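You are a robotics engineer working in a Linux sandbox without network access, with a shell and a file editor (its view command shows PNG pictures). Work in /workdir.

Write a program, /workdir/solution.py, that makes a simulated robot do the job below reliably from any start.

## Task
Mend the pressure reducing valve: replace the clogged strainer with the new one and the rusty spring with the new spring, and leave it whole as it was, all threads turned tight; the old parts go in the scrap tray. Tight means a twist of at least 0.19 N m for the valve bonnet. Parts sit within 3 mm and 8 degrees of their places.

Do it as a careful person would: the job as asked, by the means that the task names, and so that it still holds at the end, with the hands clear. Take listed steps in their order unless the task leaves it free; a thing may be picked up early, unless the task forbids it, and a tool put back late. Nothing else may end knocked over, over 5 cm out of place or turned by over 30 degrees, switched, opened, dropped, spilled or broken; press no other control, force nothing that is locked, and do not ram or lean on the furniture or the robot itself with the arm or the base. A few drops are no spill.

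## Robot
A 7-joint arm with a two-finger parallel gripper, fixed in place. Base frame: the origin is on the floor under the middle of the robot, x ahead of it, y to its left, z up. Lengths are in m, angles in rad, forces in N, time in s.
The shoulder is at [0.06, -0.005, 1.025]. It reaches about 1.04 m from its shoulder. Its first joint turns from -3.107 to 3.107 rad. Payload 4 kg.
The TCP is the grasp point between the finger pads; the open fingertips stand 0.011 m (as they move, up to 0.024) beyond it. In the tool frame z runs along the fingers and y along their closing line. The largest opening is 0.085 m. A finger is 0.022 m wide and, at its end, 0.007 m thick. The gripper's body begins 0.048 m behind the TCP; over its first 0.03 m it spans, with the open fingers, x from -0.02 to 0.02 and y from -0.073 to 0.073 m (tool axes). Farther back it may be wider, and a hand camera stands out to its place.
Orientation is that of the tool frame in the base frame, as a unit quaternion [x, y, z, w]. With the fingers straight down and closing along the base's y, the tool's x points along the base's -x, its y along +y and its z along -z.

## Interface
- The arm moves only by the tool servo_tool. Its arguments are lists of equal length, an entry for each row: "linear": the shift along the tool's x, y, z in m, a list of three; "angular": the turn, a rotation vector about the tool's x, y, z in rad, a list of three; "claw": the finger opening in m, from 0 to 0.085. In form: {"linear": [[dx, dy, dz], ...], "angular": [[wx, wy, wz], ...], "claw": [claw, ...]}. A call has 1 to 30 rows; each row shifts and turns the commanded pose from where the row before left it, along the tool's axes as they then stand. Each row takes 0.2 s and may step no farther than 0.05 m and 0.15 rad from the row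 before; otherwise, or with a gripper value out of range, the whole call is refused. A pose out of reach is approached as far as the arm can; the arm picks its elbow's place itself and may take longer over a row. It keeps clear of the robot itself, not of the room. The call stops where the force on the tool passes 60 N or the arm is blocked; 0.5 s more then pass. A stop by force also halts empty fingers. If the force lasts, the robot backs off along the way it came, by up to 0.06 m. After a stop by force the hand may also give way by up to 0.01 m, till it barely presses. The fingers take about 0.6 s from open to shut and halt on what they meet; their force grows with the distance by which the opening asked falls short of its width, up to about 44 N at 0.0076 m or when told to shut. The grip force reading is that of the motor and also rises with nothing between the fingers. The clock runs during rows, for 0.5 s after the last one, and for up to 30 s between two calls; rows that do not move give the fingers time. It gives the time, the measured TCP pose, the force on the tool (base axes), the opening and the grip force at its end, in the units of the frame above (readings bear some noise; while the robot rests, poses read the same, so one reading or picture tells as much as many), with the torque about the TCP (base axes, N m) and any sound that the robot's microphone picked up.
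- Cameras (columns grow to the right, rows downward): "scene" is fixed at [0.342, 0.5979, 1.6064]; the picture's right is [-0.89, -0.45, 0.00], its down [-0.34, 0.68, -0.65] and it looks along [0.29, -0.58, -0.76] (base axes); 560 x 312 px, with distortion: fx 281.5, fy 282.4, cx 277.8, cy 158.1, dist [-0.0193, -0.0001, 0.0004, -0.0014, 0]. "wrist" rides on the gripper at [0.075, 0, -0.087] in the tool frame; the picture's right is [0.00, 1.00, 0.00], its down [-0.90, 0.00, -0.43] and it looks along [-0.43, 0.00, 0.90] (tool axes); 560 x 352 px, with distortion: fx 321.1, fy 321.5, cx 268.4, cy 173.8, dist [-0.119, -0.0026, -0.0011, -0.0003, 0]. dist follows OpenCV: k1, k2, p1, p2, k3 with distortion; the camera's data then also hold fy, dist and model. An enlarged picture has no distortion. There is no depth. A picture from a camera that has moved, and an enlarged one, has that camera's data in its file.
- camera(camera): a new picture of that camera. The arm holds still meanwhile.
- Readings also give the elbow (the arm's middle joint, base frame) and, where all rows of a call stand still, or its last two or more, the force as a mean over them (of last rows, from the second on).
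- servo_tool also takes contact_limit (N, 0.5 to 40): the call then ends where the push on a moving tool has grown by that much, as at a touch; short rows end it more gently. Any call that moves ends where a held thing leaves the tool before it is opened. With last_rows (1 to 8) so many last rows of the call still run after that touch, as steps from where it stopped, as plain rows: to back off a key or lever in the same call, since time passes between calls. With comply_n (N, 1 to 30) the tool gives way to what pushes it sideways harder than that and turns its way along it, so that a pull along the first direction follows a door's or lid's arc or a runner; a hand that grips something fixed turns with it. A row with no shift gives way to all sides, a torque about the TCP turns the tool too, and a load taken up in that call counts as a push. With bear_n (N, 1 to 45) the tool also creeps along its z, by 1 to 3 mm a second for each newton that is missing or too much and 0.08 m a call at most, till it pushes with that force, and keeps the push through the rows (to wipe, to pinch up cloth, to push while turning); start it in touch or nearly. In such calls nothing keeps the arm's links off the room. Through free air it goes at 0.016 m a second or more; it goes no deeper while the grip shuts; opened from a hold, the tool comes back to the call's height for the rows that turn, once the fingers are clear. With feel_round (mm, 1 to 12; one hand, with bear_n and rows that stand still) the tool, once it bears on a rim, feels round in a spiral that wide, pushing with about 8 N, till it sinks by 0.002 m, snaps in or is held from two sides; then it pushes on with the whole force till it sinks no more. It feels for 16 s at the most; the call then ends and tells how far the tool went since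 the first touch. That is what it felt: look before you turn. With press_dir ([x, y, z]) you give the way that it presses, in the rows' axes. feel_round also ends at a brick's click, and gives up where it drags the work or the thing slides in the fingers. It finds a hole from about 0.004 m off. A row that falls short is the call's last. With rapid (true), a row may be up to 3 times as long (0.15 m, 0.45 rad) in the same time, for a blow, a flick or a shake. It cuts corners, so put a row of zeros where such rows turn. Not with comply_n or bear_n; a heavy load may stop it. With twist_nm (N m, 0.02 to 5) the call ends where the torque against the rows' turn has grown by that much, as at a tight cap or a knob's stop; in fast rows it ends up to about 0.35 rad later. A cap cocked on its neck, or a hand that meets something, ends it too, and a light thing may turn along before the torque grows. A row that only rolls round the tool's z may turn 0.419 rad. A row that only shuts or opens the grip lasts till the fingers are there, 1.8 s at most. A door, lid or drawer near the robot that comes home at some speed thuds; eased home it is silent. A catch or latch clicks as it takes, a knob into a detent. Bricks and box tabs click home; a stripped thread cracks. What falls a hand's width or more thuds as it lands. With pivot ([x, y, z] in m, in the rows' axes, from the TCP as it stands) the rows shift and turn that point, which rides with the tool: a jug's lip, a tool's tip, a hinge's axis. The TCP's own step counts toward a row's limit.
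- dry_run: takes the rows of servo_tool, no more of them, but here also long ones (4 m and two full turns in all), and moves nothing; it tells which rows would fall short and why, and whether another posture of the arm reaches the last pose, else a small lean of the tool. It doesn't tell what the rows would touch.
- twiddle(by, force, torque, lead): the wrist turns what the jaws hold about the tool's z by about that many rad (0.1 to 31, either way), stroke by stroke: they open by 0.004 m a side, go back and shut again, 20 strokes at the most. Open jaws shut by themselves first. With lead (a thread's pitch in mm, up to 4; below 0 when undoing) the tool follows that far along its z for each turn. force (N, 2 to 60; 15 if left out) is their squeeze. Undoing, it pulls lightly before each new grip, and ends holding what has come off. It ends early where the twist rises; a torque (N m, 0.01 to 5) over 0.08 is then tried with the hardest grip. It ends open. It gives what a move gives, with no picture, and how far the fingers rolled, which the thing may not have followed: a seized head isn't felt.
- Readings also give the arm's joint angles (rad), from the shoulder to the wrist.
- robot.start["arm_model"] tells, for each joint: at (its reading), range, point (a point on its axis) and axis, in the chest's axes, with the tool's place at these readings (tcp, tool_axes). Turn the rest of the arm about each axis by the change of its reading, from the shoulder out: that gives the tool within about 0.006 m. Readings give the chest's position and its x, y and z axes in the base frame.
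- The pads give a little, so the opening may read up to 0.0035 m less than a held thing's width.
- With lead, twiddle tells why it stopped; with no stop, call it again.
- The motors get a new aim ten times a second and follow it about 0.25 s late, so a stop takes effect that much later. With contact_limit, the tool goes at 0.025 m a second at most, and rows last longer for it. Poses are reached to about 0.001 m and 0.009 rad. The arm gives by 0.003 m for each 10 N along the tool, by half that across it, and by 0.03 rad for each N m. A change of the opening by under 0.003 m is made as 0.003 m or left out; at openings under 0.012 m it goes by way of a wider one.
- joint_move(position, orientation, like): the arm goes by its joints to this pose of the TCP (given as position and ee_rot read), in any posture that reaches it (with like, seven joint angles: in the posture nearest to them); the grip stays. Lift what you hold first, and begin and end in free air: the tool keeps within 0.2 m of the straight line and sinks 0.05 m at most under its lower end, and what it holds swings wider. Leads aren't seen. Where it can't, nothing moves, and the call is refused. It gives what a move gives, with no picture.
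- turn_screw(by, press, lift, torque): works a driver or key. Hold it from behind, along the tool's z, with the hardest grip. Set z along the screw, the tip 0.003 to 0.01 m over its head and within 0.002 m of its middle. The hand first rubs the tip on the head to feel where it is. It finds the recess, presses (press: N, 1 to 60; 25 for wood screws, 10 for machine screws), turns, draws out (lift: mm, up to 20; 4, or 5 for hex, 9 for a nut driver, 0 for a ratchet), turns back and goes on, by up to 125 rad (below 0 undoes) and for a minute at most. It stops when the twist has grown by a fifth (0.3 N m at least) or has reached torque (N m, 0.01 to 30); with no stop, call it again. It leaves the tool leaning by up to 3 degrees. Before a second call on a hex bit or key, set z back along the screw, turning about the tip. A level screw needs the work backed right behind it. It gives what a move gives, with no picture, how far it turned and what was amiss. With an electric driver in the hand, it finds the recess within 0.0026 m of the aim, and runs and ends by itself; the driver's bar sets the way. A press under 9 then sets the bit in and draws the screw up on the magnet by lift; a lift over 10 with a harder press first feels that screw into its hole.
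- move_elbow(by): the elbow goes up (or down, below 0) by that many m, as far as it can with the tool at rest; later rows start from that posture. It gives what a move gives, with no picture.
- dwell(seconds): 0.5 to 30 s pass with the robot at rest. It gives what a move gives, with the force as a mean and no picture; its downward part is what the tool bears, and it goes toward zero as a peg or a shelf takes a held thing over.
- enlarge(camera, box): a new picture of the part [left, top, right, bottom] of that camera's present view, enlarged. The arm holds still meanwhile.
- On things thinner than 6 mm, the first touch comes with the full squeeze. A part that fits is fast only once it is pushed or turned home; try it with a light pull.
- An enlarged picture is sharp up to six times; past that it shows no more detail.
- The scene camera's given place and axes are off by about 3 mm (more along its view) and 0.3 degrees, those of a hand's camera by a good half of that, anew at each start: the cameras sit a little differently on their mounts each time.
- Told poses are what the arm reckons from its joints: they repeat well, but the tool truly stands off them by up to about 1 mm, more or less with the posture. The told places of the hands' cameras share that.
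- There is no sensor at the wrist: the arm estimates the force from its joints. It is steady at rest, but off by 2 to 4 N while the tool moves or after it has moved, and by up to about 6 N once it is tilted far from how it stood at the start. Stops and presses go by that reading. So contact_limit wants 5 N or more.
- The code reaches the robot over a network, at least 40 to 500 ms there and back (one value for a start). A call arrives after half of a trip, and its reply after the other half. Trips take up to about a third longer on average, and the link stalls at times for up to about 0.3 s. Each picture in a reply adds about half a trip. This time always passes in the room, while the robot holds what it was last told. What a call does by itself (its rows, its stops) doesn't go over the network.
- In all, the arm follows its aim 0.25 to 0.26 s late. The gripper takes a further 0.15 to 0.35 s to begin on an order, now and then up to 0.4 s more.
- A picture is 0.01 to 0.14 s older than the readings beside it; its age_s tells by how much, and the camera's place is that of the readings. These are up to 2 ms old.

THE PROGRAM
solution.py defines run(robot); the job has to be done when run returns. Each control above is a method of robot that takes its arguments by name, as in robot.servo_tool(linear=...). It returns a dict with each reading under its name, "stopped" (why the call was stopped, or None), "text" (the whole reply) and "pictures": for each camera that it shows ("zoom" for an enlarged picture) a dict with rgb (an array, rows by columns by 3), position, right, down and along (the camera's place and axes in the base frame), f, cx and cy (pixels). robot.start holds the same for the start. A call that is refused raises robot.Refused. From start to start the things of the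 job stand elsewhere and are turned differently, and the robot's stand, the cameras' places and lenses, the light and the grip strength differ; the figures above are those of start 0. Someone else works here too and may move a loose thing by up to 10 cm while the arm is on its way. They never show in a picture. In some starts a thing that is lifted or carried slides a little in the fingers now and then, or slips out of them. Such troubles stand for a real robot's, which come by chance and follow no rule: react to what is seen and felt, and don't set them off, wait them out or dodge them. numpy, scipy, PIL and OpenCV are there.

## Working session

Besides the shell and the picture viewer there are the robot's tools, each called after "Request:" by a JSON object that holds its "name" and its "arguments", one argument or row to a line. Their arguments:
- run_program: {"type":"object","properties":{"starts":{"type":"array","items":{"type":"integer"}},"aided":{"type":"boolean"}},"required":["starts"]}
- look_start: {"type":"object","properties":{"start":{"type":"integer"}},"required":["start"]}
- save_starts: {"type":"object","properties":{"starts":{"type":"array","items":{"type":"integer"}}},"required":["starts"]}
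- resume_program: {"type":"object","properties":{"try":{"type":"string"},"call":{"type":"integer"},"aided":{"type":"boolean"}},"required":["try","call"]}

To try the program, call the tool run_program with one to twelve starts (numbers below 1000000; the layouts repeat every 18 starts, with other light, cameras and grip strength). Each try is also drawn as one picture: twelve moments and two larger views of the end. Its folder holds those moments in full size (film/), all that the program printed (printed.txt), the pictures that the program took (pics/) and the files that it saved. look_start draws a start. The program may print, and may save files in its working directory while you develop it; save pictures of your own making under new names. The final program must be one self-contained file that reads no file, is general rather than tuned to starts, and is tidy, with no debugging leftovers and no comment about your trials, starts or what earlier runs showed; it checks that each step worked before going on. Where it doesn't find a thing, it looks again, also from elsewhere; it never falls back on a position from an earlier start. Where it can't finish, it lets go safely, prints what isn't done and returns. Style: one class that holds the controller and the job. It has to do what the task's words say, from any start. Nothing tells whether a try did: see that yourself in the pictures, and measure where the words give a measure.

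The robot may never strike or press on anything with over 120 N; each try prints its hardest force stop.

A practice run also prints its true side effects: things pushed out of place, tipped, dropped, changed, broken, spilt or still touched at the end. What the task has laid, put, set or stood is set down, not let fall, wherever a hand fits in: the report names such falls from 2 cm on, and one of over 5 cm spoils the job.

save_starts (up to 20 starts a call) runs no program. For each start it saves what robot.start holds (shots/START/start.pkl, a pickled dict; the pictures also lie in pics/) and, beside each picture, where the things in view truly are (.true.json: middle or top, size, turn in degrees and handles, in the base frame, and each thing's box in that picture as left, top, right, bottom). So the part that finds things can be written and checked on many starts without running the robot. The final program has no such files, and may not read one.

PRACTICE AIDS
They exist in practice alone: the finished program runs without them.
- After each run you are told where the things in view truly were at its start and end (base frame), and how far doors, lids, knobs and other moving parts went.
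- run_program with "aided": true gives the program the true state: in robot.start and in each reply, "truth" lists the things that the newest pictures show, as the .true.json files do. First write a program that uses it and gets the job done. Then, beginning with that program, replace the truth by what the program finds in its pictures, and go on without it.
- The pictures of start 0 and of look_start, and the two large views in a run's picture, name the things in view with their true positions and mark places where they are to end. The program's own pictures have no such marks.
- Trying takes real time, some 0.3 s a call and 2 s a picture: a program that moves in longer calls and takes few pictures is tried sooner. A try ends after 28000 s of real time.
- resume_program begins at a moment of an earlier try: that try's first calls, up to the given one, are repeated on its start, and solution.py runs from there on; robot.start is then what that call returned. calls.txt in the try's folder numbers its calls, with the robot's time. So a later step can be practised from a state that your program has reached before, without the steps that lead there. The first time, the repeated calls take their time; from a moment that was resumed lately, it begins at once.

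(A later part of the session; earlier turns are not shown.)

```bash
cd /workdir; sed -n 830,1230p dev/main.py
```

```text
            self.hide_valve(view)
            uv = {z: project(view, np.dstack([MAP_XY, np.full(MAP_SHAPE, z)])) for z in (BENCH, STAND, BOARD, TRAY_RIM)}
            height = view.eye[2] - BENCH
            steepness = height / np.hypot(height, np.linalg.norm(MAP_XY - view.eye[:2], axis=2))
            seen = (steepness > steepest) & (lookup(view.clear, uv[BENCH]) * lookup(view.clear, uv[TRAY_RIM]) > 0.99)
            steepest[seen] = steepness[seen]
            for name, levels in MAP_LEVELS.items():
                self.maps[name][seen] = np.min([lookup(view.tints[name], uv[z]) for z in levels], 0)[seen]
        self.board = fit_slab(self.maps["yellow"], BOARD_SIZE) or self.board
        self.tray = fit_slab(self.maps["red"], TRAY_SIZE) or self.tray

    def survey(self, ahead=0.0, aside=0.0, outward=0.0):
        """Maps the whole bench from above, and finds the board, the tray and the valve's stand.

        The lookouts may be shifted, and the camera turned outward.
        """
        self.overview = []
        x = 0.5 if self.stand is None else self.stand.centre[0] - 0.09
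        for y in np.linspace(-0.45, 0.39, 4)[::1 if self.position[1] < 0 else -1]:
            self.swing(Stance(np.array([x + ahead, y + aside, 1.14]), 0.0, CAMERA_LEAN + outward))
            if self.claw < OPEN:
                self.grip(OPEN)
            self.overview.append(self.look())
        self.swing(HOME)
        self.chart(self.overview)
        stand = fit_slab(self.maps["grey"], STAND_SIZE)
        if stand:
            facing = stand.angle + np.pi * (np.cos(stand.angle - bearing_of(stand.centre)) > 0)
            self.stand = stand._replace(angle=facing)
            if self.valve is None or np.linalg.norm(self.valve - stand.centre) > 8 * MM:
                self.valve = stand.centre

    def valve_shapes(self, spacing):
        """Points on the stand's plate, on its fittings and on each part in the valve."""
        if self.valve is None:
            return []
        origin = np.array([*self.valve, BENCH])
        return ([origin + block(*box, spacing) @ slab_axes(self.stand).T for box in STAND_BLOCKS]
                + [skin(part, self.seat_of(part), min(spacing, 5) * MM) for part in (BODY, *self.stack)])

    def terrain(self):
        """The height of the level surface at each place (0 off the bench), and where bulky things stand."""
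        ground = np.full(MAP_SHAPE, BENCH, np.float32)
        known = self.maps["bench"] > 0.5
        for slab, top in ((self.board, BOARD), (self.tray, TRAY_FLOOR), (self.stand, STAND)):
            if slab:
                ground[inset(slab, MAP_XY) > 0] = top
        known = cv2.morphologyEx(known.astype(np.uint8), cv2.MORPH_OPEN, disc(2)) | (ground > BENCH + MM)
        if not known.any():
            return ground, np.zeros(MAP_SHAPE, bool)
        extent = cv2.fillConvexPoly(np.zeros_like(known), cv2.convexHull(cv2.findNonZero(known)), 1)
        void = np.cumsum(extent, 0) == 0
        ground[void] = 0
        square = np.ones((round(0.09 / CELL),) * 2, np.uint8)
        return ground, cv2.morphologyEx((~void & (known == 0)).astype(np.uint8), cv2.MORPH_OPEN, square) > 0

    def cloth(self):
        return grown(cv2.blur(self.maps["red"], (15, 15)) > 0.6, 0.04)

    def relief(self, without=None):
        """The height of whatever stands at each place. Bulky things are taken to rise steeply
        from their near edge, but for cloth."""
        relief, bulky = self.terrain()
        count = np.cumsum(bulky, 0)
        depth = (count - np.maximum.accumulate(np.where(bulky, 0, count), 0)) * CELL
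        tallest = np.where(self.cloth(), 0.04, 0.28)
        relief[bulky] = BENCH + np.minimum(0.01 + 1.4 * depth, tallest)[bulky]
        if self.tray:
            relief[np.abs(inset(self.tray, MAP_XY) - 2 * MM) < 3 * MM] = TRAY_RIM
        shapes = self.valve_shapes(3) + [skin(part, pose, 2 * MM) for part, pose in self.loose.items()
                                         if pose and part is not without]
        for points in shapes:
            np.maximum.at(relief, cells_of(points), points[:, 2])
        for part, place in self.last_place.items():
            if part in self.loose and not self.loose[part] and part not in (self.held, without):
                patch = around(place, part.radius + 0.02)
                relief[patch] = max(relief[patch].max(), BENCH) + part.height
        return cv2.dilate(relief, np.ones((3, 3), np.uint8))

    def watch(self, part, pose, span=15 * MM):
        """Looks for a part close to an expected pose; gives its merit and pose, and the view."""
        view = self.look(middle(part, pose), max(part.radius, part.height / 3) + 0.03, part)
        turns = (0, -10 * DEG, 10 * DEG) if np.sin(tilt_of(pose)) > 0.2 else (0,)
        axes = [Rotation.from_rotvec(UP * turn).apply(pose.axis) for turn in turns]
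        guesses = [Pose(middle(part, pose) - axis * part.height / 2, axis) for axis in axes]
        starts = search([view], part, guesses, grid(span, 2 * MM), 1.2 * MM)[:2]
        return (*best_fit([view], part, starts, ON_THE_LEVEL), view)

    def hover(self, part, pose):
        """Goes over a part so that the hand's camera has it in view, leaning out if it is far."""
        point = np.array([*middle(part, pose)[:2], top_of(part, pose) + 0.045])
        stances = [Stance(point, bearing_of(point), lean * DEG) for lean in (0, 15, 30, 45)]
        self.travel(next(filter(within_reach, stances), stances[-1]))

    def see_seated(self, part, span=8 * MM):
        """Where a part sits in the valve, from where the hand is (None if it does not show), and the view."""
        merit_, pose, view = self.watch(part, self.seat_of(part), span)
        return pose if merit_ > FAINT else None, view

    def calibrate(self):
        """Sees the bonnet from all round; that gives the valve's axis and the camera's true place."""
        point = np.array([*self.valve, BONNET.seat + BONNET.height + 0.045])
        bearing = bearing_of(point)
        rows, values = [], []
        for back, turn in ((0.07, 0.0), (0.0, 2.0), (0.0, 0.0), (0.0, -2.0)):
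            self.travel(Stance(point - heading(bearing) * back, bearing + turn, 0.0))
            pose, view = self.see_seated(BONNET, 15 * MM)
            if pose is None:
                raise RuntimeError("the bonnet does not show on the valve")
            ray = along(pose, 0.9 * BONNET.height) - view.eye
            rows.append(np.hstack([np.eye(2), (np.outer(ray[:2] / ray[2], UP) - np.eye(2, 3)) @ view.axes.T]))
            values.append(pose.foot[:2])
        rows, values = np.vstack([*rows, 0.1 * np.eye(5)[2:]]), np.hstack([*values, np.zeros(3)])
        solution = np.linalg.lstsq(rows, values, rcond=None)[0]
        if np.abs(rows @ solution - values).max() > MM:
            raise RuntimeError("the views of the bonnet disagree")
        self.valve, self.lens_offset = solution[:2], solution[2:]
        self.calibrated, self.shaken = True, False

    def candidates(self, part):
        """Places where the survey shows something like the part, the likeliest first."""
        ground, bulky = self.terrain()
        bulky &= ~self.cloth()
        expected = self.last_place.get(part, self.board.centre if self.board else self.valve)
        odds = 1 / (1 + np.sum((MAP_XY - expected[:2]) ** 2, 2) / 0.45 ** 2)
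        odds[(inset(self.stand, MAP_XY) > -0.01) | grown(bulky, 0.025)] *= 0.5
        odds[distance_within(self.relief(part) > ground + 0.02) > 4 * MM] *= 0.4
        odds[(distance_within(bulky) > 0.035) | (ground == 0) | around(self.valve, 0.03)] = 0
        for other, pose in self.loose.items():
            if pose:
                odds[around(middle(other, pose), other.radius + 8 * MM)] = 0
        share = sum(self.maps[tint] * (tint != "yellow" or ground < BOARD - MM) for tint in part.tints)
        blob, halo = (cv2.GaussianBlur(share * (ground > 0), (0, 0), k * part.radius / CELL) for k in (0.5, 2))
        evidence = (blob - 0.7 * halo) * odds
        for view in self.overview:
            self.hide_valve(view)
        found = []
        while evidence.max() > 0.04 and len(found) < 30:
            cell = np.unravel_index(evidence.argmax(), MAP_SHAPE)
            xy = MAP_XY[cell]
            evidence[around(xy, 0.02 + part.height / 4)] = 0
            views = sorted(self.overview, key=lambda view: np.linalg.norm(view.eye[:2] - xy))[:2]
            guesses = guesses_at(part, xy, ground[cell], part.rests)
            step = max(3 * MM, part.height / 18)
            shifts = likely_shifts(views, part, np.array([*xy, ground[cell] + part.radius]),
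                                   grid(0.012 + part.height / 4, step), 100)
            score, pose = search(views, part, guesses, shifts, step * 2 / 3)[0]
            found.append((score * odds[cells_of(middle(part, pose))], middle(part, pose)))
        places = []
        for _, place in sorted(found, key=first, reverse=True):
            if all(np.linalg.norm(place - other) > 0.025 for other in places):
                places.append(place)
        return places

    def vantages(self, point):
        """Two stances from which the camera sees a point closely, from different sides."""
        options = []
        for turn, lean in product((0, 90, -90, 45, -45), (25, 0, 35, -15, 50)):
            stance = Stance(None, bearing_of(point) + turn * DEG, lean * DEG)
            eye = point - tool_axes(stance) @ self.mount[:, 2] * 0.22
            stance = stance._replace(position=eye - tool_axes(stance) @ self.mount[:, 3])
            if within_reach(stance):
                options.append((eye, stance))
        if not options:
            return []
        _, other = max(options, key=lambda option: min(np.linalg.norm(option[0] - options[0][0]), 0.09))
        return [options[0][1], other]

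    def inspect(self, part, place):
        """Works out from two close views how a part lies near a place; gives its merit and pose.

        It is tried in its seat or at rest on level ground, and only then askew.
        """
        levels = self.levels_near(place, 0.025)
        highest = max(levels[-1], self.relief(part)[around(place, 0.03)].max())
        at_valve = np.linalg.norm(place[:2] - self.valve) < 0.01
        point = np.array([*place[:2], (highest if at_valve else (levels[0] + highest) / 2) + part.radius])
        views = []
        for stance in self.vantages(point):
            self.travel(stance)
            views.append(self.look(point, 0.05 + part.height / 3, part))
        if not views or np.linalg.norm(views[0].eye - views[1].eye) < 0.03:
            return 0.0, None

        def seated(which):
            starts = search(views, which, [self.seat_of(which)], grid(3 * MM, MM), MM)
            return best_fit(views, which, starts, ON_THE_LEVEL)

        def loose(level, tilts, rises, slack):
            shifts = likely_shifts(views, part, np.array([*place[:2], level + part.radius]),
                                   grid(0.015 + part.height / 5, max(2.5 * MM, part.radius / 8), rises), 1200)
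            starts = search(views, part, guesses_at(part, place, level, tilts), shifts, 1.6 * MM)
            return best_fit(views, part, starts[:5], slack)

        def weigh(fit, doubt):
            """A fit counts less if it sinks into something, and not at all if what it would hide shows."""
            score, pose = fit
            on_valve = np.linalg.norm(middle(part, pose)[:2] - self.valve) < 0.025
            if on_valve and part in (BONNET, CARTRIDGE) and seated(self.topmost())[0] > score:
                return 0.0, pose
            floor = min(part.seat, BODY.seat + BODY.height) if on_valve else levels[0]
            return score - doubt - 20 * max(0, floor - part.pin - skin(part, pose, 3 * MM)[:, 2].min()), pose

        fits = [seated(part)] if at_valve else [loose(level, part.rests, [0], ON_THE_LEVEL) for level in levels]
        best = max((weigh(fit, 0.08 * at_valve) for fit in fits), key=first)
        if best[0] < PLAIN:
            askew = loose(levels[0], np.arange(0, 91 if is_symmetric(part) else 181, 15) * DEG,
                          np.arange(0, highest - levels[0] + 8 * MM, 5 * MM), (9, 9, 3, 8, 8, 20))
            best = max(best, weigh(askew, 0.06), key=first)
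        return best[0], self.settled(part, best[1], 3 * MM, 7 * DEG)

    def settled(self, part, pose, leeway, rocking):
        """The pose itself, or the resting pose on the ground that is near enough in height and tilt."""
        if is_symmetric(part) and pose.axis[2] < 0:
            pose = flipped(part, pose)
        centre = middle(part, pose)
        tilt = part.rests[np.argmin(np.abs(np.array(part.rests) - tilt_of(pose)))]
        for level in self.levels_near(centre, 6 * MM):
            rest = resting(part, centre, level, tilt, np.arctan2(pose.axis[1], pose.axis[0]))
            if abs(middle(part, rest)[2] - centre[2]) < leeway and abs(tilt - tilt_of(pose)) < rocking:
                return rest
        return pose

    def levels_near(self, place, radius):
        """The heights of the level surfaces round a place, the lowest first."""
        return np.unique(np.maximum(self.terrain()[0][around(place, radius)], BENCH)).tolist()

    def lose(self, part, place, why):
        """Notes that a part's place is no longer known, and breaks off the step."""
        if part in self.stack:
            self.stack.remove(part)
        self.loose[part], self.last_place[part] = None, place
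        raise RuntimeError(f"the {part.name} {why}")

    def find(self, part):
        """Finds a part whose place is not known, looking from other places if need be."""
        tried = []
        for lookout in (None, *OTHER_LOOKOUTS):
            if lookout:
                self.survey(*lookout)
            places = self.candidates(part)
            last = self.last_place.get(part)
            if last is not None:
                near_valve = np.linalg.norm(last[:2] - self.valve) < 0.04
                places.insert(0 if near_valve else 3, self.seat_of(part).foot)
                places.insert(2 if near_valve else 1, last)
            best = (FAINT, None)
            for place in [p for p in places if all(np.linalg.norm((p - q)[:2]) > 0.02 for q in tried)][:5]:
                tried.append(place)
                best = max(best, self.inspect(part, place), key=first)
                if best[0] > PLAIN:
                    break
            if best[1]:
                return self.enter(part, best[1])
        raise RuntimeError(f"the {part.name} is nowhere to be seen")

    def enter(self, part, pose):
        """Notes a part that has been found, as seated in the valve or as loose."""
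        off = pose.foot - self.seat_of(part).foot
        if np.linalg.norm(off[:2]) < 4 * MM and abs(off[2]) < 2.5 * MM and tilt_of(pose) < 6 * DEG:
            del self.loose[part]
            self.stack.append(part)
        else:
            self.loose[part] = pose

    def confirm(self, part):
        """Looks at a loose part from where the hand is; gives how far it is from where it was."""
        before = self.loose[part]
        merit_, pose, _ = self.watch(part, before)
        if merit_ < FAINT:
            self.lose(part, middle(part, before), "is not where it was")
        self.loose[part] = pose
        return np.linalg.norm(middle(part, pose) - middle(part, before))

    def see_in_hand(self, pose, span):
        """How the held part shows near a pose in the tool frame: as that pose has it, slid along the
        fingers, and shifted and turned between them; for each the merit and the pose."""
        part = self.held
        view = self.look(middle(part, self.held_pose()), part.radius + part.height / 4 + 0.02, part)
        view.eye, view.axes = (view.eye - self.position) @ self.axes, view.axes @ self.axes
        shifts = grid(span, 2 * MM)[:, (0, 2, 1)]
        axes = [Rotation.from_rotvec((0, turn * DEG, 0)).apply(pose.axis) for turn in range(-42, 43, 7)]
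        guesses = [Pose(along(pose, part.hold) - axis * part.hold, axis) for axis in axes]
        slid = search([view], part, [pose], shifts[shifts[:, 0] == 0], 1.2 * MM)
        turned = search([view], part, guesses, shifts, 1.2 * MM)[:3]
        return [(verdict([view], part, pose), pose),
                best_fit([view], part, slid, (0.3, 0.5, 5, 0.1, 0.1, 0.1)),
                best_fit([view], part, turned, (5, 0.5, 5, 0.1, 10, 0.1))]

    def check_hold(self):
        """Follows the held part if it plainly has slid or turned in the fingers."""
        part = self.held
        options = self.see_in_hand(self.shown_in_hand, 12 * MM)
        merit_, seen = options[np.argmax([score - doubt for (score, _), doubt in zip(options, (0, 0.04, 0.14))])]
        if merit_ > FAINT:
            shift = (middle(part, seen) - middle(part, self.shown_in_hand)) * (1, 0, 1)
            axis = squared(seen.axis)
            self.in_hand = Pose(middle(part, self.in_hand) + shift - axis * part.height / 2, axis)
            self.shown_in_hand = seen

    # Handling

    def grasp_at(self, part, pose, heading_, lean, depth):
        """The stance whose fingertips reach some depth past the part's holding point."""
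        stance = Stance(None, heading_, lean)
        axes = tool_axes(stance)
        hold = max(part.hold, min(19 * MM, 0.6 * part.height) * abs(pose.axis @ axes[:, 0]))
        return stance._replace(position=along(pose, hold) + axes[:, 2] * (depth - tip_length(part.width)))

    def approaches(self, part):
        """Ways to come at a loose part: its pose (either end up, if they are alike), heading and lean."""
        pose = self.loose[part]
        for pose in [pose] + [flipped(part, pose)] * int(is_symmetric(part) and tilt_of(pose) > 70 * DEG):
            headings = np.arctan2(pose.axis[1], pose.axis[0]) + np.array([0, np.pi])
            if np.sin(tilt_of(pose)) < 0.1:
                headings = bearing_of(pose.foot) + np.arange(-6, 7) * np.pi / 8
            for heading_ in headings:
                tilt = np.arctan2(pose.axis @ heading(heading_), pose.axis[2])
                for lean in (np.clip(-tilt, -0.5, 0.5), *np.array([-32, -25, -12, 0, 15, 30, 45]) * DEG):
                    yield pose, heading_, lean

    def plan_grasp(self, part):
        """The best way to take a loose part, clear of its neighbours and toward having it upright: the
        part's pose, the hand's heading and lean, the fingers' depth and their opening; or None."""
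        relief = self.relief(part)
        roomy = cv2.dilate(relief, disc(12 * MM / CELL))
        options = []
        for pose, heading_, lean in self.approaches(part):
            pitch = pitch_of(pose.axis @ tool_axes(Stance(None, heading_, lean)))
            cost, rest, last_lean = next_rest(part, pitch, part in SCRAP)
            cost += abs(lean) * (1 + 0.5 * np.sign(lean) * np.cos(heading_ - bearing_of(pose.foot)))
            cost += part not in SCRAP and abs(pitch) > 5 * DEG
            cost += sum(np.linalg.norm((mishap.position - middle(part, pose))[:2]) < 0.04
                        and np.cos(heading_ - mishap.heading) > 0.7 for mishap in self.mishaps)
            spare = along(resting(part, pose.foot, 0.0, rest, 0.0), part.hold)[2] - 11 * MM * abs(np.sin(last_lean))
            deepest = np.clip((spare - 2 * MM) / np.cos(last_lean), 4.5 * MM, 6 * MM + 8 * MM * abs(np.sin(pitch)))
            depths = np.arange(deepest, -MM if tilt_of(pose) > 170 * DEG else 2.5 * MM, -1.5 * MM)
            for play, depth in product((18 * MM, 11 * MM, 6 * MM), depths):
                stance = self.grasp_at(part, pose, heading_, lean, depth)
                hand = hand_shell(part.width, part.width + play)
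                if not within_reach(stance):
                    break
                if headroom(relief, stance, hand) > 1.5 * MM:
                    cost += 0.1 * abs(turn_of(stance)) + 0.6 * (headroom(roomy, stance, hand) < 0)
                    cost += 40 * (deepest - depth) - 80 * play
                    options.append((cost, pose, heading_, lean, depth, part.width + play))
                    break
        for _, *plan in sorted(options, key=first)[:12]:
            if abs(plan[2]) < 5 * DEG or self.can_travel(self.grasp_at(part, *plan[:4])):
                return plan
        return None

    def way_out(self, part):
        """The level shift that brings a loose part into the most open place close by, and within easy reach."""
        relief, pose = self.relief(part), self.loose[part]
        body = skin(part, pose, 3 * MM)
        rise = np.where(relief > 0, np.clip(relief - body[:, 2].min(), 0, 0.03), 0.05)
        crowding = cv2.GaussianBlur(rise, (0, 0), (part.radius + 0.012) / CELL)

        def cost(shift):
            place = middle(part, pose) + shift
            overlaps = [np.mean(relief[cells_of(body + shift * t)] > body[:, 2] + 2 * MM)
                        for t in np.linspace(0, 1, 13)]
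            stretch = max(0, np.linalg.norm((place - SHOULDER)[:2]) - 0.68) + 0.1 * np.linalg.norm(shift)
            return crowding[cells_of(place)] + 0.3 * (max(overlaps) - overlaps[0]) + 0.2 * stretch

        return min((heading(k * np.pi / 8) * length for k in range(16) for length in (0.025, 0.045, 0.12)), key=cost)

    def plan_pinch(self, part, shift):
        """A stance and a width for pinching whatever can be reached of a part, with room to shift it."""
        relief, centre = self.relief(part), middle(part, self.loose[part])
        body = skin(part, self.loose[part], 1.5 * MM) - centre
        options = []
        asides = np.arange(-2, 3) * max(7 * MM, part.height / 5.5)
        for k, lean, aside in product(range(16), np.array([0, 22, 42]) * DEG, asides):
            stance = Stance(centre, k * np.pi / 8, lean)
            x, y, z = (body @ tool_axes(stance) - (aside, 0, 0)).T
            for depth in np.array([26, 20, 16, 12, 9, 6]) * MM:
                tip = z[np.abs(x) < 11 * MM].min(initial=0.1) + depth
                touched, held = (y[(np.abs(x) < 11 * MM - rim) & (z < tip - rim)] for rim in (0, 2.5 * MM))
                if len(held) < 20 or not 8 * MM < np.ptp(touched) < min(np.ptp(held) + 0.8 * MM, OPEN - 0.01):
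                    continue
                width = round(np.ptp(touched) / 2, 3) * 2
                place = (aside, (touched.min() + touched.max()) / 2, tip - tip_length(width))
                pinch = stance._replace(position=centre + tool_axes(stance) @ place)
                way = [pinch._replace(position=pinch.position + shift * t) for t in (0, 0.3, 0.6, 1)]
                room = min(headroom(relief, stop, hand_shell(width, width + 10 * MM)) for stop in way)
                if within_reach(way[0]) and within_reach(way[-1]):
                    score = 10 * min(room, MM) + min(depth, 0.012) - 0.02 * abs(aside) / part.height - 0.01 * lean
                    options.append((score, pinch, width))
        if not options:
            raise RuntimeError(f"the {part.name} lies where the fingers cannot get at it")
        return max(options, key=first)[1:]

    def draw_out(self, part):
        """Draws a part out of a tight place; it then has to be found anew."""
        shift = self.way_out(part)
        stance, width = self.plan_pinch(part, shift)
        self.claw = width + 10 * MM
        self.travel(raised(stance, 0.04))
        self.move(stance, 6 * MM, contact_limit=7)
```

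```bash
cd /workdir; sed -n 1230,1620p dev/main.py
```

```text
        self.move(stance, 6 * MM, contact_limit=7)
        self.grip(0)
        if self.arrived(stance) and self.reply["finger_gap"] < width + 7 * MM:
            self.move(stance._replace(position=self.position + shift + UP * 2 * MM), 4 * MM, contact_limit=8)
        self.grip(width + 10 * MM)
        self.move(raised(self.stance(), 0.05), 0.01, contact_limit=10)
        self.lose(part, middle(part, self.loose[part]) + shift, "lay in a tight place")

    def seize(self, part, pose, stance):
        """From just above, goes down round a part and closes the fingers on it."""
        if not self.move(stance, 8 * MM, contact_limit=7) and self.position[2] > stance.position[2] + 2 * MM:
            self.move(raised(self.stance(), 0.03))
            raise RuntimeError(f"the fingers met something on their way to the {part.name}")
        if not self.arrived(stance):
            raise RuntimeError(f"the hand fell short of the {part.name}")
        self.close_on(part, pose)

    def close_on(self, part, pose):
        """Grips a part, and looks how it sits in the fingers."""
        opening = self.claw
        self.grip(0)
        if abs(self.reply["finger_gap"] - part.width) > 4 * MM:
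            self.grip(opening)
            self.move(raised(self.stance(), 0.03))
            self.lose(part, middle(part, pose), "did not come between the fingers")
        if part in self.stack:
            self.stack.remove(part)
        self.held, self.in_hand, self.loose[part] = part, self.in_tool(part, pose), None
        _, self.shown_in_hand = self.see_in_hand(self.in_hand, 0)[1]
        self.in_hand = self.in_tool(part, pose)

    def in_tool(self, part, pose):
        """A pose in the tool frame, once the fingers have centred the part between them."""
        axis = squared(pose.axis @ self.axes)
        return Pose((along(pose, part.hold) - self.position) @ self.axes * (1, 0, 1) - axis * part.hold, axis)

    def pick_up(self, part):
        """Takes a loose part, once two looks in a row have shown it in the same place."""
        for _ in range(4):
            self.loose[part], *plan, self.claw = self.plan_grasp(part) or self.draw_out(part)
            stance = self.grasp_at(part, self.loose[part], *plan)
            self.travel(at_height(stance, top_of(part, self.loose[part]) + 0.055))
            self.chart([self.look()])
            if self.confirm(part) > 4 * MM:
                continue
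            stance = self.grasp_at(part, self.loose[part], *plan)
            self.move(at_height(stance, top_of(part, self.loose[part]) + 0.032))
            if self.confirm(part) < 2.5 * MM:
                self.seize(part, self.loose[part], self.grasp_at(part, self.loose[part], *plan))
                self.move(raised(self.stance(), 0.02), 0.01)
                return
        raise RuntimeError(f"the {part.name} does not keep still")

    def stance_for(self, foot, heading_, lean):
        """The stance that brings the held part's foot to a point."""
        stance = Stance(None, heading_, lean)
        return stance._replace(position=foot - tool_axes(stance) @ self.in_hand.foot)

    def free_spots(self, in_tray, wish, size):
        """The map's cells with room for something of a size, the best first."""
        ground, bulky = self.terrain()
        if in_tray:
            free = (inset(self.tray, MAP_XY) > 0) & grown(self.maps["red"] > 0.5, 0.012)
        else:
            free = (self.maps["bench"] > 0.4) & (ground < BENCH + MM)
            free |= (self.maps["yellow"] > 0.4) & (ground > BOARD - MM)
        free &= (ground > 0) & (self.relief() < ground + MM) & (cv2.erode(ground, disc(1)) == ground)
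        room, edge = distance_within(free), distance_within((ground > 0) & (self.cloth() | ~bulky))
        cost = np.linalg.norm(MAP_XY - self.position[:2], axis=2) + 0.25 * (ground > BOARD - MM)
        cost += 5 * np.maximum(0, (0.035 if in_tray else 0.06) - room) + 4 * np.maximum(0, 0.11 - edge)
        if wish is not None:
            cost += 20 * np.minimum(np.linalg.norm(MAP_XY - wish, axis=2), 0.03)
        cost[room < size] = cost[1::2] = cost[:, 1::2] = np.inf
        return list(zip(*np.unravel_index(np.argsort(cost, None)[:np.isfinite(cost).sum()], MAP_SHAPE)))

    def plan_spot(self, in_tray, wish):
        """A stance that sets the held part on a free spot, and that spot; near a wished one, if any.

        A part that stays lying is laid so that the next grip can right it.
        """
        part, ground = self.held, self.terrain()[0]
        _, rest, best_lean = next_rest(part, pitch_of(self.in_hand.axis), in_tray)
        cells = self.free_spots(in_tray, wish, np.hypot(part.radius, np.sin(rest) * part.height / 2) + 6 * MM)
        hand, body = hand_shell(part.width, part.width + 0.014), skin(part, self.in_hand, 3 * MM)
        roomy = cv2.dilate(self.relief(), disc(8 * MM / CELL))
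        leans = best_lean + np.array([0, 15, 30]) * DEG if in_tray else best_lean * np.array([1, 0.8, 0])
        lying = not in_tray and np.sin(rest) > 0.1

        def feasible(stance):
            return within_reach(stance) and headroom(roomy, stance, hand) > 0.5 * MM

        for lean, turns in product(leans, [[0], [-1.5, 1.5]][::-1 if lying else 1]):
            up = tool_axes(Stance(None, 0.0, lean))[2]
            height = max(-np.min(body @ up), MM - np.min(hand @ up))
            if height + np.min(body @ up) > 0.01 or lean > 35 * DEG and turns != [0]:
                continue
            for cell, turn in product(cells, turns):
                stance = Stance(None, bearing_of(MAP_XY[cell]) + turn, lean)
                offset, axis = [middle(part, self.in_hand), self.in_hand.axis] @ tool_axes(stance).T
                stance = stance._replace(position=np.array([*MAP_XY[cell] - offset[:2], ground[cell] + height]))
                regrasp = Stance(stance.position, np.arctan2(axis[1], axis[0]), -32 * DEG)
                regrasp = raised(regrasp if lying else stance._replace(lean=0.0), 0.05)
                if (in_tray or feasible(regrasp)) and feasible(stance):
                    return stance, MAP_XY[cell]
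        raise RuntimeError(f"there is no free spot for the {part.name}")

    def set_down(self, in_tray=False):
        """Sets the held part down gently, as near upright as the hand can turn it."""
        part = self.held
        stance, spot = self.plan_spot(in_tray, None)
        for _ in range(5):
            self.travel(raised(stance._replace(lean=stance.lean * (stance.lean < 35 * DEG)), 0.035))
            self.chart([self.look()])
            self.check_hold()
            wish, (stance, spot) = spot, self.plan_spot(in_tray, spot)
            if np.linalg.norm(spot - wish) < 0.02:
                break
        self.travel(raised(stance, 0.015))
        self.move(raised(stance, 0.012), 0.01)
        self.move(raised(stance, -0.01), 3 * MM, contact_limit=5)
        if np.linalg.norm(self.position - stance.position) > 0.012:
            raise RuntimeError(f"the {part.name} did not come down on its spot")
        pose = self.settled(part, self.held_pose(), 0.014, 1.5 * ROCKING)
        self.let_go()
        self.loose[part] = pose
        self.hover(part, pose)
        self.confirm(part)

    def let_go(self):
        part, self.held = self.held, None
        self.grip(part.width + 0.014)
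        self.move(raised(self.stance(), 0.02), 0.01)

    def lower_and_let_go(self):
        self.move(raised(self.stance(), BENCH - self.held_pose().foot[2] - 0.01), 0.01, contact_limit=5)
        self.let_go()

    # The valve

    def check_stack(self):
        top = self.topmost()
        self.hover(top, self.seat_of(top))
        return self.see_top()

    def topmost(self):
        return self.stack[-1] if self.stack else BODY

    def see_top(self):
        """Gives how far off the valve's axis the topmost part sits; if it does not show there, it counts
        as lost. Parts with little play also tell where the axis is."""
        top = self.topmost()
        pose, _ = self.see_seated(top)
        if top is BODY and pose is None:
            raise RuntimeError("the valve's body does not show")
        if top is not BODY and (pose is None or np.linalg.norm(pose.foot[:2] - self.valve) > 4 * MM):
            self.lose(top, self.seat_of(top).foot, "does not sit in the valve")
        self.valve = self.valve + AXIS_TRUST.get(top, 0) * (pose.foot[:2] - self.valve)
        return pose.foot - self.seat_of(top).foot

    def take_out(self, part):
        """Lifts the topmost part out of the valve."""
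        if part is BONNET:
            self.unscrew()
        else:
            self.claw = part.width + 0.018
            off = self.check_stack()
            pose = Pose(self.seat_of(part).foot + off, UP)
            self.seize(part, pose, self.grasp_at(part, pose, bearing_of(pose.foot), 0.0, 6 * MM))
        top = self.topmost()
        self.move(raised(self.stance(), top.seat + top.height + 0.02 - self.held_pose().foot[2]), 0.015)

    def bonnet_stance(self, turn):
        return self.grasp_at(BONNET, self.seat_of(BONNET), bearing_of(self.valve) + turn, 0.0, 6 * MM)

    def reach_for_bonnet(self):
        self.claw = BONNET.width + 0.018
        self.check_stack()
        if not self.move(self.bonnet_stance(0.0), 8 * MM, contact_limit=8):
            self.move(raised(self.stance(), 0.06))
            raise RuntimeError("the fingers met something on their way to the bonnet")

    def regrip_bonnet(self, turn):
        """Opens, winds the wrist to a turn, and grips the bonnet again."""
        self.grip(BONNET.width + 0.018)
        self.roll(turn_of(self.stance()) - turn)
        self.sync(self.robot.camera(camera="wrist")["pictures"]["wrist"])
        self.move(self.bonnet_stance(turn), 0.01)
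        self.grip(0)
        if abs(self.reply["finger_gap"] - BONNET.width) > 4 * MM:
            self.grip(OPEN)
            raise RuntimeError("the fingers did not close on the bonnet")

    def screw(self, angle, **guard):
        """Turns the gripped bonnet clockwise along its thread; gives the angle it turned."""
        turned = self.roll(angle, THREAD_PITCH, **guard)
        self.unscrewed = np.clip(self.unscrewed - turned / TURN, 0, THREAD_TURNS)
        return turned

    def unscrew(self):
        """Turns the bonnet to the end of its thread, stroke by stroke, until a light pull lifts it."""
        self.reach_for_bonnet()
        self.tight = False
        for count in range(12):
            if self.unscrewed < THREAD_TURNS:
                stroke = min((THREAD_TURNS + 0.2 - self.unscrewed) * TURN, 2 * WRIST_TURN)
            else:
                stroke = np.pi if count else 0.0
            self.regrip_bonnet(-stroke / 2)
            if stroke:
                self.screw(-stroke, twist_nm=0.45 if self.unscrewed > 3 else 1.5)
            if self.unscrewed < THREAD_TURNS and not self.reply["stopped"]:
                continue
            start = self.stance()
            if self.move(raised(start, 5 * MM), 2 * MM, contact_limit=10):
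                self.unscrewed = THREAD_TURNS
                self.close_on(BONNET, Pose(self.seat_of(BONNET).foot + UP * (self.position - start.position), UP))
                return
            self.move(start)
        self.grip(OPEN)
        raise RuntimeError("the bonnet does not come off")

    def probe(self, aim, depth):
        """Lowers the held part from over a point till it bears; gives how deep it went."""
        self.check_hold()
        bearing, lean = bearing_of(self.valve), pitch_of(self.in_hand.axis)
        if abs(lean) > 10 * DEG:
            raise RuntimeError(f"the {self.held.name} has tipped in the fingers")
        self.move(self.stance_for(aim + UP * 4 * MM, bearing, lean), 8 * MM)
        self.move(self.stance_for(aim - UP * (depth + 4 * MM), bearing, lean), 4 * MM, contact_limit=6)
        return aim[2] - self.held_pose().foot[2]

    def put_in(self, part):
        """Lowers the held part onto its seat. If it catches, it is tried round the deepest place so far."""
        top, bearing = self.topmost(), bearing_of(self.valve)
        entry = top.seat + top.height
        aside = np.array([*self.valve, entry + 0.018]) - heading(bearing) * (part.radius + top.radius)
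        self.travel(self.stance_for(aside, bearing, 0.0))
        off = self.see_top() * (part is not BONNET)
        aims = [np.array([*self.valve, entry]) + off * (1 - 0.8 * MM / max(np.linalg.norm(off), 0.8 * MM))]
        depth = entry - self.seat_of(part).foot[2]
        deepest, enough = -np.inf, depth - (2.2 if part is BONNET else 4.5) * MM
        self.move(self.stance_for(aims[0] + UP * 0.012, bearing, 0.0), 0.015)
        while True:
            aim = aims.pop(0)
            sunk = self.probe(aim, depth)
            fingers_down = self.position[2] - tip_length(part.width) < BODY.seat + BODY.height + 2.5 * MM
            if sunk > (4 * MM if fingers_down else enough):
                break
            self.move(raised(self.stance(), sunk + 0.01), 8 * MM)
            if sunk > deepest + 2 * MM:
                aims, deepest = [aim + heading(bearing + k * np.pi / 2) * 1.7 * MM for k in (0, 2, 1, 3)], sunk
            if not aims:
                raise RuntimeError(f"the {part.name} does not go onto its seat")
        del self.loose[part]
        self.stack.append(part)
        if part is BONNET:
            self.held = None
            self.tighten()
        else:
            self.let_go()
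            self.check_stack()

    def tighten(self):
        """Screws the gripped bonnet down; the last bit, and any bit where it drags, goes by feel."""
        turned, twists = 0.0, [0.0]
        snug, wary = (self.unscrewed - 0.2) * TURN, 0.0
        while not self.tight and turned < snug + 1.2 * TURN and len(twists) < 200:
            room = turn_of(self.stance()) + WRIST_TURN
            if room < 0.2:
                self.regrip_bonnet(WRIST_TURN)
            elif wary <= turned < snug - 0.1:
                turned += self.screw(min(room, snug - turned), twist_nm=FIRM_TWIST)
                wary = turned + 0.5 * bool(self.reply["stopped"])
            else:
                turned += self.screw(0.1 if twists[-1] < 0.17 else 0.04)
                twists.append(self.reply["moment"][2])
                self.tight = twists[-1] > FIRM_TWIST or len(twists) > 21 and np.median(twists[-21:]) > LEAST_TWIST
        print(f"The bonnet was turned {turned / TURN:.2f} times, up to {max(twists):.2f} N m.")
        self.grip(BONNET.width + 0.018)
        self.check_stack()
        if not self.tight:
            raise RuntimeError("the bonnet does not get tight")

    def retighten(self):
        self.reach_for_bonnet()
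        self.regrip_bonnet(WRIST_TURN)
        self.tighten()

    # The job

    def in_tray(self, part):
        if not (self.tray and self.loose.get(part)):
            return False
        centre = middle(part, self.loose[part])
        return inset(self.tray, centre[:2]) > 0.01 and centre[2] < TRAY_RIM + 5 * MM

    def move_aside(self, part):
        self.fallen.discard(part)
        self.pick_up(part)
        self.set_down(part in SCRAP)

    def remove(self, part):
        self.take_out(part)
        self.set_down(part in SCRAP)

    def install(self, part):
        """Puts a loose part into the valve, or first sets it up so that it can be taken from above."""
        self.pick_up(part)
        if abs(pitch_of(self.in_hand.axis)) > 8 * DEG:
            self.set_down()
        else:
            self.put_in(part)

    def prepare(self):
        for lookout in ((), *OTHER_LOOKOUTS):
            self.survey(*lookout)
            if self.stand and self.tray:
                self.calibrate()
                return
        raise RuntimeError("the valve or the tray is nowhere to be seen")

    def next_step(self):
        """What to do next and with which part; None once the job is done."""
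        loose = {part: pose for part, pose in self.loose.items() if part not in self.abandoned}
        if not self.calibrated:
            return self.prepare, None
        if self.shaken:
            return self.recover, None
        for part, pose in loose.items():
            if pose is None:
                return self.find, part
        for part, pose in loose.items():
            in_the_way = np.linalg.norm(middle(part, pose)[:2] - self.valve) < 0.035 + part.radius
            if in_the_way or part in SCRAP and (part in self.fallen or not self.in_tray(part)):
                return self.move_aside, part
        if self.stack != WHOLE[:len(self.stack)]:
            return self.remove, self.stack[-1]
        if len(self.stack) < len(WHOLE):
            return self.install, WHOLE[len(self.stack)]
        if not self.tight:
            return self.retighten, None
        return None

    def recover(self):
        """After a mishap: empties the hand, and takes stock of the bench and the valve."""
        if self.held:
            self.set_down()
        self.survey()
        self.shaken = False

    def run(self):
        self.swing(HOME)
        failures = Counter()
        for action, part in islice(iter(self.next_step, None), MOST_STEPS):
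            try:
                if part:
                    action(part)
                else:
                    action()
            except self.troubles as trouble:
                print(f"{self.reply['time']:.0f} s: {trouble}")
                self.shaken = True
                self.mishaps.append(self.stance())
                failures[part] += 1
                if failures[part] > MOST_FAILURES:
                    if part not in SCRAP or part in self.stack:
                        break
                    self.abandoned.append(part)
        self.finish()

    def finish(self):
        """Sets down anything still held, draws the hand back and tells how the job stands."""
        for way in (self.set_down, self.lower_and_let_go):
            try:
                if self.held:
                    way()
            except self.troubles as trouble:
                print(trouble)
        self.swing(HOME)
        undone = [f"the {part.name} is not in the valve" for part in WHOLE if part not in self.stack]
        undone += [f"the {part.name} is not in the scrap tray" for part in SCRAP if not self.in_tray(part)]
        undone += ["the bonnet is not tightened"] * (not self.tight)
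        print("Not done: " + "; ".join(undone) if undone else "The valve is mended.")


def run(robot):
    ValveMender(robot).run()
```

```bash
cd /workdir; ls runs | tail -30; cat dev/lg.sh; cat dev/harness.py
```

```text
031_start9
032_start0
032_start13
032_start15
032_start16
032_start17
032_start2
032_start4
032_start6
032_start7
032_start8
033_start4
034_start1
034_start10
034_start11
034_start12
034_start14
034_start4
034_start6
034_start9
035_start0
035_start13
035_start15
035_start16
035_start17
035_start2
035_start3
035_start5
035_start7
035_start8
#!/bin/bash
# compact view of logs
for d in "$@"; do echo "=== $d"; grep -E "^!!|short|REFUSED|Traceback|Error|tighten|stop:|^#|cpu" $d/log.txt | cut -c1-${W:-190}; done


# ---- practice harness (not part of the solution) ----
import pickle as _pk, time as _tm, traceback as _tb, io as _io
_LOG=open('log.txt','w')
def _log(*a): print(*a,file=_LOG);_LOG.flush()
def _r(x,k=1000): return np.round(np.array(x,float)*k,1).tolist()
class _Robot:
    def __init__(s,r): s._r=r;s.start=r.start;s.Refused=r.Refused;s.T={};s.n=0;s.pic=None;s.t=0;s.note(r.start);s.job=None;s.carry=0
    def note(s,o):
        for t in o.get('truth',[]): s.T[t['name']]=t
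        s.t=o.get('time',s.t);s.gf=max(getattr(s,'gf',0) if 'gf' in s.__dict__ else 0,o.get('grip_force',0))
    def __getattr__(s,name):
        def call(**kw):
            try: o=getattr(s._r,name)(**kw)
            except s.Refused as e: _log('    REFUSED',name,str(e)[:200]);raise
            s.n+=1;s.note(o)
            if name=='enlarge': s.pic=o['pictures']['zoom']
            if o.get('stopped') or o.get('sound'): _log('    #%d %s stop:'%(s.n,name),str(o.get('stopped'))[11:45],'F',o.get('force'),'M',o.get('moment'),'z',o.get('position',[0]*3)[2],s.job and s.job.held and ('foot est %.1f'%(1e3*(o['position'][2]+s.job.held_pose().foot[2]-s.job.position[2])),s.T.get(s.job.held.name,{}).get('foot_top_z')),o.get('sound') or '')
            if name=='dry_run' and 'every row' not in o['text']: _log('    dry',o['text'][:200])
            return o
        return call
def _err(j,part,pose):
    t=j.robot.T.get(part.name)
    if pose is None: return 'None'
    s='at %s tilt %.0f'%(_r(middle(part,pose)),tilt_of(pose)/DEG)
    return s+(' err %s truetilt %s'%(_r(middle(part,pose)-t['centre']),t.get('tilt')) if t and 'centre' in t else '')
_SAVED=[]
def _wrap(name,after=None,before=True):
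    f=getattr(ValveMender,name)
    def g(j,*a,**k):
        if before: _log('#%d t%.0f %s'%(j.robot.n,j.robot.t,name),*[x.name for x in a if isinstance(x,Part)])
        t0=_tm.process_time();o=f(j,*a,**k)
        if after: _log('  #%d %s: %s'%(j.robot.n,name,after(j,o,*a),)+(' cpu %.0f'%(_tm.process_time()-t0) if _tm.process_time()-t0>4 else ''))
        return o
    setattr(ValveMender,name,g)
for _n in ('remove','install','move_aside','recover','retighten','find'): _wrap(_n)
_wrap('survey',lambda j,o,*a:' '.join('%s %s %.0f'%(n,_r(s.centre-j.robot.T[n]['centre'][:2]),(s.angle/DEG-j.robot.T[n]['yaw']+45)%90-45) if s and n in j.robot.T else n+str(s and _r(s.centre)) for n,s in (('spares board',j.board),('scrap tray',j.tray),('reducing valve stand',j.stand))),False)
_wrap('calibrate',lambda j,o:'%s off %s'%(_r(j.valve),_r(j.lens_offset)),False)
_wrap('watch',lambda j,o,part,*a:'%s %.2f %s'%(part.name,o[0],_err(j,part,o[1]) if part is not BODY else _r(o[1].foot)),False)
_wrap('inspect',lambda j,o,part,place:'%s near %s %.2f %s'%(part.name,_r(place[:2]),o[0],_err(j,part,o[1])),False)
_wrap('candidates',lambda j,o,part:'%s %d %s true %s'%(part.name,len(o),[_r(p[:2]) for p in o[:4]],j.robot.T.get(part.name,{}).get('centre')),False)
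_wrap('see_in_hand',lambda j,o,*a:' | '.join('%.2f %s %.0f'%(m,_r(middle(j.held,p)[::2]),pitch_of(p.axis)/DEG) for m,p in o)+' true %s gap %.1f'%(_th(j),j.reply['finger_gap']*1e3),False)
def _th(j):
    t=j.robot.T.get(j.held.name)
    return t and (_r(((t['centre']-j.position)@j.axes)[::2]),t['tilt'])
_wrap('check_hold',lambda j,o:_err(j,j.held,j.held_pose()),False)
_wrap('plan_grasp',lambda j,o,part:o and 'turn %.0f lean %.0f depth %.1f open %.0f'%(wrap(o[1]-bearing_of(o[0].foot))/DEG,o[2]/DEG,o[3]*1e3,o[4]*1e3),False)
_wrap('plan_spot',lambda j,o,*a:'%s turn %.0f lean %.0f'%(_r(o[1]),turn_of(o[0])/DEG,o[0].lean/DEG),False)
_let_go=ValveMender.let_go
def _lg(j):
    _log('  let_go',_err(j,j.held,j.held_pose()),'F',j.reply['force']);_let_go(j)
ValveMender.let_go=_lg
_look=ValveMender.look
def _lk(j,*a,**k):
    v=_look(j,*a,**k);p=dict(j.robot.pic);p['rgb']=cv2.imencode('.png',p['rgb'])[1]
    _SAVED.append(dict(n=j.robot.n,pic=p,eye=v.eye.copy(),scale=v.scale,clear=np.packbits(v.clear>0),tone=j.tone,truth=dict(j.robot.T),pos=j.position,axes=j.axes));return v
ValveMender.look=_lk
_print=print
def print(*a,**k):
    _print(*a,**k)
    if not k: _print('!!',*a,file=_LOG)
def run(robot):
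    r=_Robot(robot);t0=_tm.process_time()
    try: r.job=ValveMender(r);r.job.run()
    except Exception: _log(_tb.format_exc());_print(_tb.format_exc()[-600:])
    _log('cpu',_tm.process_time()-t0)
    for n,t in r.T.items():
        if 'centre' in t: _log('END',n,t['centre'],t.get('tilt'))
    _pk.dump(_SAVED,open('views.pkl','wb'))
_follow=ValveMender.follow
def _mv(j,way,*a,**k):
    s=j.stance();o=_follow(j,way,*a,**k)
    if o and way and (not j.arrived(way[-1]) or j.contorted()):
        f=lambda s:'%s h%.0f l%.0f'%(np.round(s.position*1e3).astype(int).tolist(),s.heading/DEG,s.lean/DEG)
        _log('    #%d short: from %s to %s got %s q %s'%(j.robot.n,f(s),f(way[-1]),f(j.stance()),np.round(j.reply['joint angles'],2).tolist()))
    return o
ValveMender.follow=_mv
_roll=ValveMender.roll
def _rl(j,angle,*a,**k):
    o=_roll(j,angle,*a,**k)
    if angle<-0.5 and j.claw==0: _log('   undo %.2f got %.2f M %s'%(angle,o,j.reply['moment'][2]))
    if 0<angle<0.11: _LOG.write(' %.2f/%s'%(j.reply['moment'][2],j.robot.T.get('valve bonnet',{}).get('yaw')))
    return o
ValveMender.roll=_rl
_wrap('tighten',lambda j,o,*a:'grip %s %s stand %s'%(j.robot.gf,j.robot.T.get('valve bonnet'),j.robot.T.get('reducing valve stand',{}).get('yaw')),False)
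def _plain(x):
    if isinstance(x,Part): return ('Part',x.name)
    if isinstance(x,(Pose,Slab,Stance)): return (type(x).__name__,)+tuple(x)
    if isinstance(x,dict): return {_plain(k):_plain(v) for k,v in x.items()}
    if isinstance(x,(list,set)): return [_plain(v) for v in x]
    return x
_ND=[0]
def _dump(j,tag):
    d={k:_plain(v) for k,v in j.__dict__.items() if k not in('robot','troubles','overview','lens','reply','maps')}
    d['maps']={k:(v*255).astype('u1') for k,v in j.maps.items()};d['reply']={k:v for k,v in j.reply.items() if k!='pictures'};d['lens']=dict(j.lens)
    import gzip;_pk.dump(d,gzip.open('state_%s.pkl.gz'%tag,'wb'))
_recover=ValveMender.recover
def _rc(j,*a):
    if _ND[0]<8: _ND[0]+=1;_dump(j,j.robot.n)
    return _recover(j,*a)
ValveMender.recover=_rc

DROP=0.25;SEED=3;MAXDROP=3
_RNG=[];_PLAN=[None]
_follow2=ValveMender.follow;_close=ValveMender.close_on
def _co(j,*a):
    _close(j,*a)
    if not _RNG: _RNG.append(np.random.default_rng(int(abs(j.robot.start['position'][0]*1e4+j.robot.start['position'][1]*1e5))+SEED))
    g=_RNG[0];_PLAN[0]=g.uniform(0.015,0.035) if len(_RNG)<=MAXDROP and g.random()<DROP else None
ValveMender.close_on=_co
def _dr(j,way,**k):
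    if j.held and _PLAN[0] and not k and way:
        P=np.array([j.position]+[s.position for s in way]);d=np.cumsum(np.linalg.norm(np.diff(P,axis=0),axis=1))
        if d[-1]<_PLAN[0]: _PLAN[0]-=d[-1]
        else:
            n=int(np.searchsorted(d,_PLAN[0]));at=way[n]._replace(position=P[n+1]-unit(P[n+1]-P[n])*(d[n]-_PLAN[0]));_PLAN[0]=None
            _follow2(j,way[:n]+[at]);_RNG.append(0)
            print('INJECTED drop of',j.held.name,'at',_r(j.held_pose().foot-[*j.valve,0.74]))
            j.robot.servo_tool(linear=[[0,0,0]],angular=[[0,0,0]],claw=[j.held.width+0.006])
            j.robot.servo_tool(linear=[(UP*0.015@j.axes).tolist()]*3,angular=[[0,0,0]]*3,claw=[j.held.width+0.006]*3)
            j.servo(linear=[[0,0,0]]*5,angular=[[0,0,0]]*5,claw=[0.0]*5)
            return _follow2(j,way[n:])
    return _follow2(j,way,**k)
ValveMender.follow=_dr
_wrap('plan_pinch',lambda j,o,part,s:'%s shift %s h%.0f l%.0f w%.0f'%(part.name,_r(s),o[0].heading/DEG,o[0].lean/DEG,o[1]*1e3),False)
```

View /workdir/start0/pics/000_scene.png

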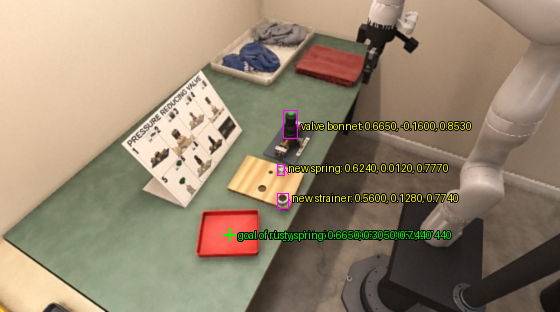

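```bash
cd /workdir/runs; for d in 035_start*; do echo "== $d"; grep -E "turned|tighten:" $d/log.txt | cut -c1-420 | sed -e 's/.*\( [-0-9.]*\/[-0-9.]* [-0-9.]*\/[-0-9.]* [-0-9.]*\/[-0-9.]* [-0-9.]*\/[-0-9.]* [-0-9.]*\/[-0-9.]* [-0-9.]*\/[-0-9.]*!!\)/\1/' | cut -c1-260; done; cat 035_start2/printed.txt; ls 035_start2
```

```text
== 035_start0
 0.09/-6.0 0.06/-12.0 0.26/-18.0 0.32/-20.0 0.45/-22.0 0.63/-22.0!! The bonnet was turned 4.02 times, up to 0.63 N m.
  #335 tighten: grip 44.4 {'name': 'valve bonnet', 'centre': [0.665, -0.16, 0.853], 'size': [0.058, 0.058, 0.109], 'yaw': -22.0, 'tilt': 0, 'foot_top_z': [0.798, 0.907]} stand -90.0
== 035_start13
 0.15/-144.0 0.31/-150.0 0.44/-152.0 0.25/-154.0 0.31/-157.0 0.76/-157.0!! The bonnet was turned 4.00 times, up to 0.76 N m.
  #394 tighten: grip 31.5 {'name': 'valve bonnet', 'centre': [0.515, -0.16, 0.853], 'size': [0.058, 0.058, 0.109], 'yaw': -157.0, 'tilt': 0, 'foot_top_z': [0.798, 0.907]} stand -90.0
== 035_start15
 0.56/-146.0 0.41/-148.0 0.53/-150.0 0.54/-153.0 0.47/-155.0 0.77/-157.0!! The bonnet was turned 4.01 times, up to 0.77 N m.
  #515 tighten: grip 37.6 {'name': 'valve bonnet', 'centre': [0.515, -0.11, 0.853], 'size': [0.058, 0.058, 0.109], 'yaw': -157.0, 'tilt': 0, 'foot_top_z': [0.798, 0.907]} stand -90.0
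== 035_start16
 0.30/-151.0 0.28/-153.0 0.18/-155.0 0.25/-158.0 0.27/-160.0 0.74/-160.0!! The bonnet was turned 4.00 times, up to 0.74 N m.
  #353 tighten: grip 29.7 {'name': 'valve bonnet', 'centre': [0.615, -0.21, 0.853], 'size': [0.058, 0.058, 0.109], 'yaw': -160.0, 'tilt': 0, 'foot_top_z': [0.798, 0.907]} stand -90.0
== 035_start17
 0.36/-147.0 0.54/-149.0 0.56/-151.0 0.33/-154.0 0.40/-156.0 0.67/-156.0!! The bonnet was turned 4.00 times, up to 0.67 N m.
  #371 tighten: grip 30.6 {'name': 'valve bonnet', 'centre': [0.715, -0.21, 0.853], 'size': [0.058, 0.058, 0.109], 'yaw': -156.0, 'tilt': 0, 'foot_top_z': [0.798, 0.907]} stand -90.0
== 035_start2
 0.35/-146.0 0.41/-148.0 0.37/-150.0 0.43/-153.0 0.58/-155.0 1.30/-155.0!! The bonnet was turned 4.00 times, up to 1.30 N m.
  #378 tighten: grip 45.4 {'name': 'valve bonnet', 'centre': [0.565, -0.16, 0.853], 'size': [0.058, 0.058, 0.109], 'yaw': -155.0, 'tilt': 0, 'foot_top_z': [0.798, 0.907]} stand -90.0
== 035_start3
 0.38/-148.0 0.53/-150.0 0.58/-153.0 0.58/-155.0 0.52/-157.0 0.46/-159.0!! The bonnet was turned 4.02 times, up to 0.58 N m.
  #356 tighten: grip 26.6 {'name': 'valve bonnet', 'centre': [0.615, -0.11, 0.853], 'size': [0.058, 0.058, 0.109], 'yaw': -159.0, 'tilt': 0, 'foot_top_z': [0.798, 0.907]} stand -90.0
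== 035_start5
 0.10/-17.0 0.24/-20.0 0.17/-20.0 -0.13/-20.0 0.42/-20.0 0.72/-20.0!! The bonnet was turned 4.04 times, up to 0.72 N m.
  #361 tighten: grip 38.4 {'name': 'valve bonnet', 'centre': [0.615, -0.16, 0.853], 'size': [0.058, 0.058, 0.109], 'yaw': -20.0, 'tilt': 0, 'foot_top_z': [0.798, 0.907]} stand -90.0
== 035_start7
 0.32/-145.0 0.37/-147.0 0.42/-149.0 0.41/-152.0 0.39/-154.0 0.76/-155.0!! The bonnet was turned 4.00 times, up to 0.76 N m.
  #371 tighten: grip 40.3 {'name': 'valve bonnet', 'centre': [0.665, -0.26, 0.853], 'size': [0.058, 0.058, 0.109], 'yaw': -155.0, 'tilt': 0, 'foot_top_z': [0.798, 0.907]} stand -90.0
== 035_start8
 0.44/-20.0 0.53/-22.0 0.38/-22.0 0.20/-22.0 0.35/-22.0 0.29/-22.0!! The bonnet was turned 4.03 times, up to 0.53 N m.
  #365 tighten: grip 23.8 {'name': 'valve bonnet', 'centre': [0.665, -0.21, 0.853], 'size': [0.058, 0.058, 0.109], 'yaw': -22.0, 'tilt': 0, 'foot_top_z': [0.798, 0.907]} stand -90.0
INJECTED drop of spring plate at [-1.5, -2.2, 153.9]
182 s: the spring plate slipped out of the fingers
INJECTED drop of clogged strainer at [-0.1, -0.2, 74.7]
301 s: the clogged strainer slipped out of the fingers
INJECTED drop of new spring at [-93.9, 189.7, 42.7]
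441 s: the new spring slipped out of the fingers
The bonnet was turned 4.00 times, up to 1.30 N m.
The valve is mended.
calls.txt
film
film.png
log.txt
pics
printed.txt
solution.py
state_155.pkl.gz
state_256.pkl.gz
state_83.pkl.gz
views.pkl
```

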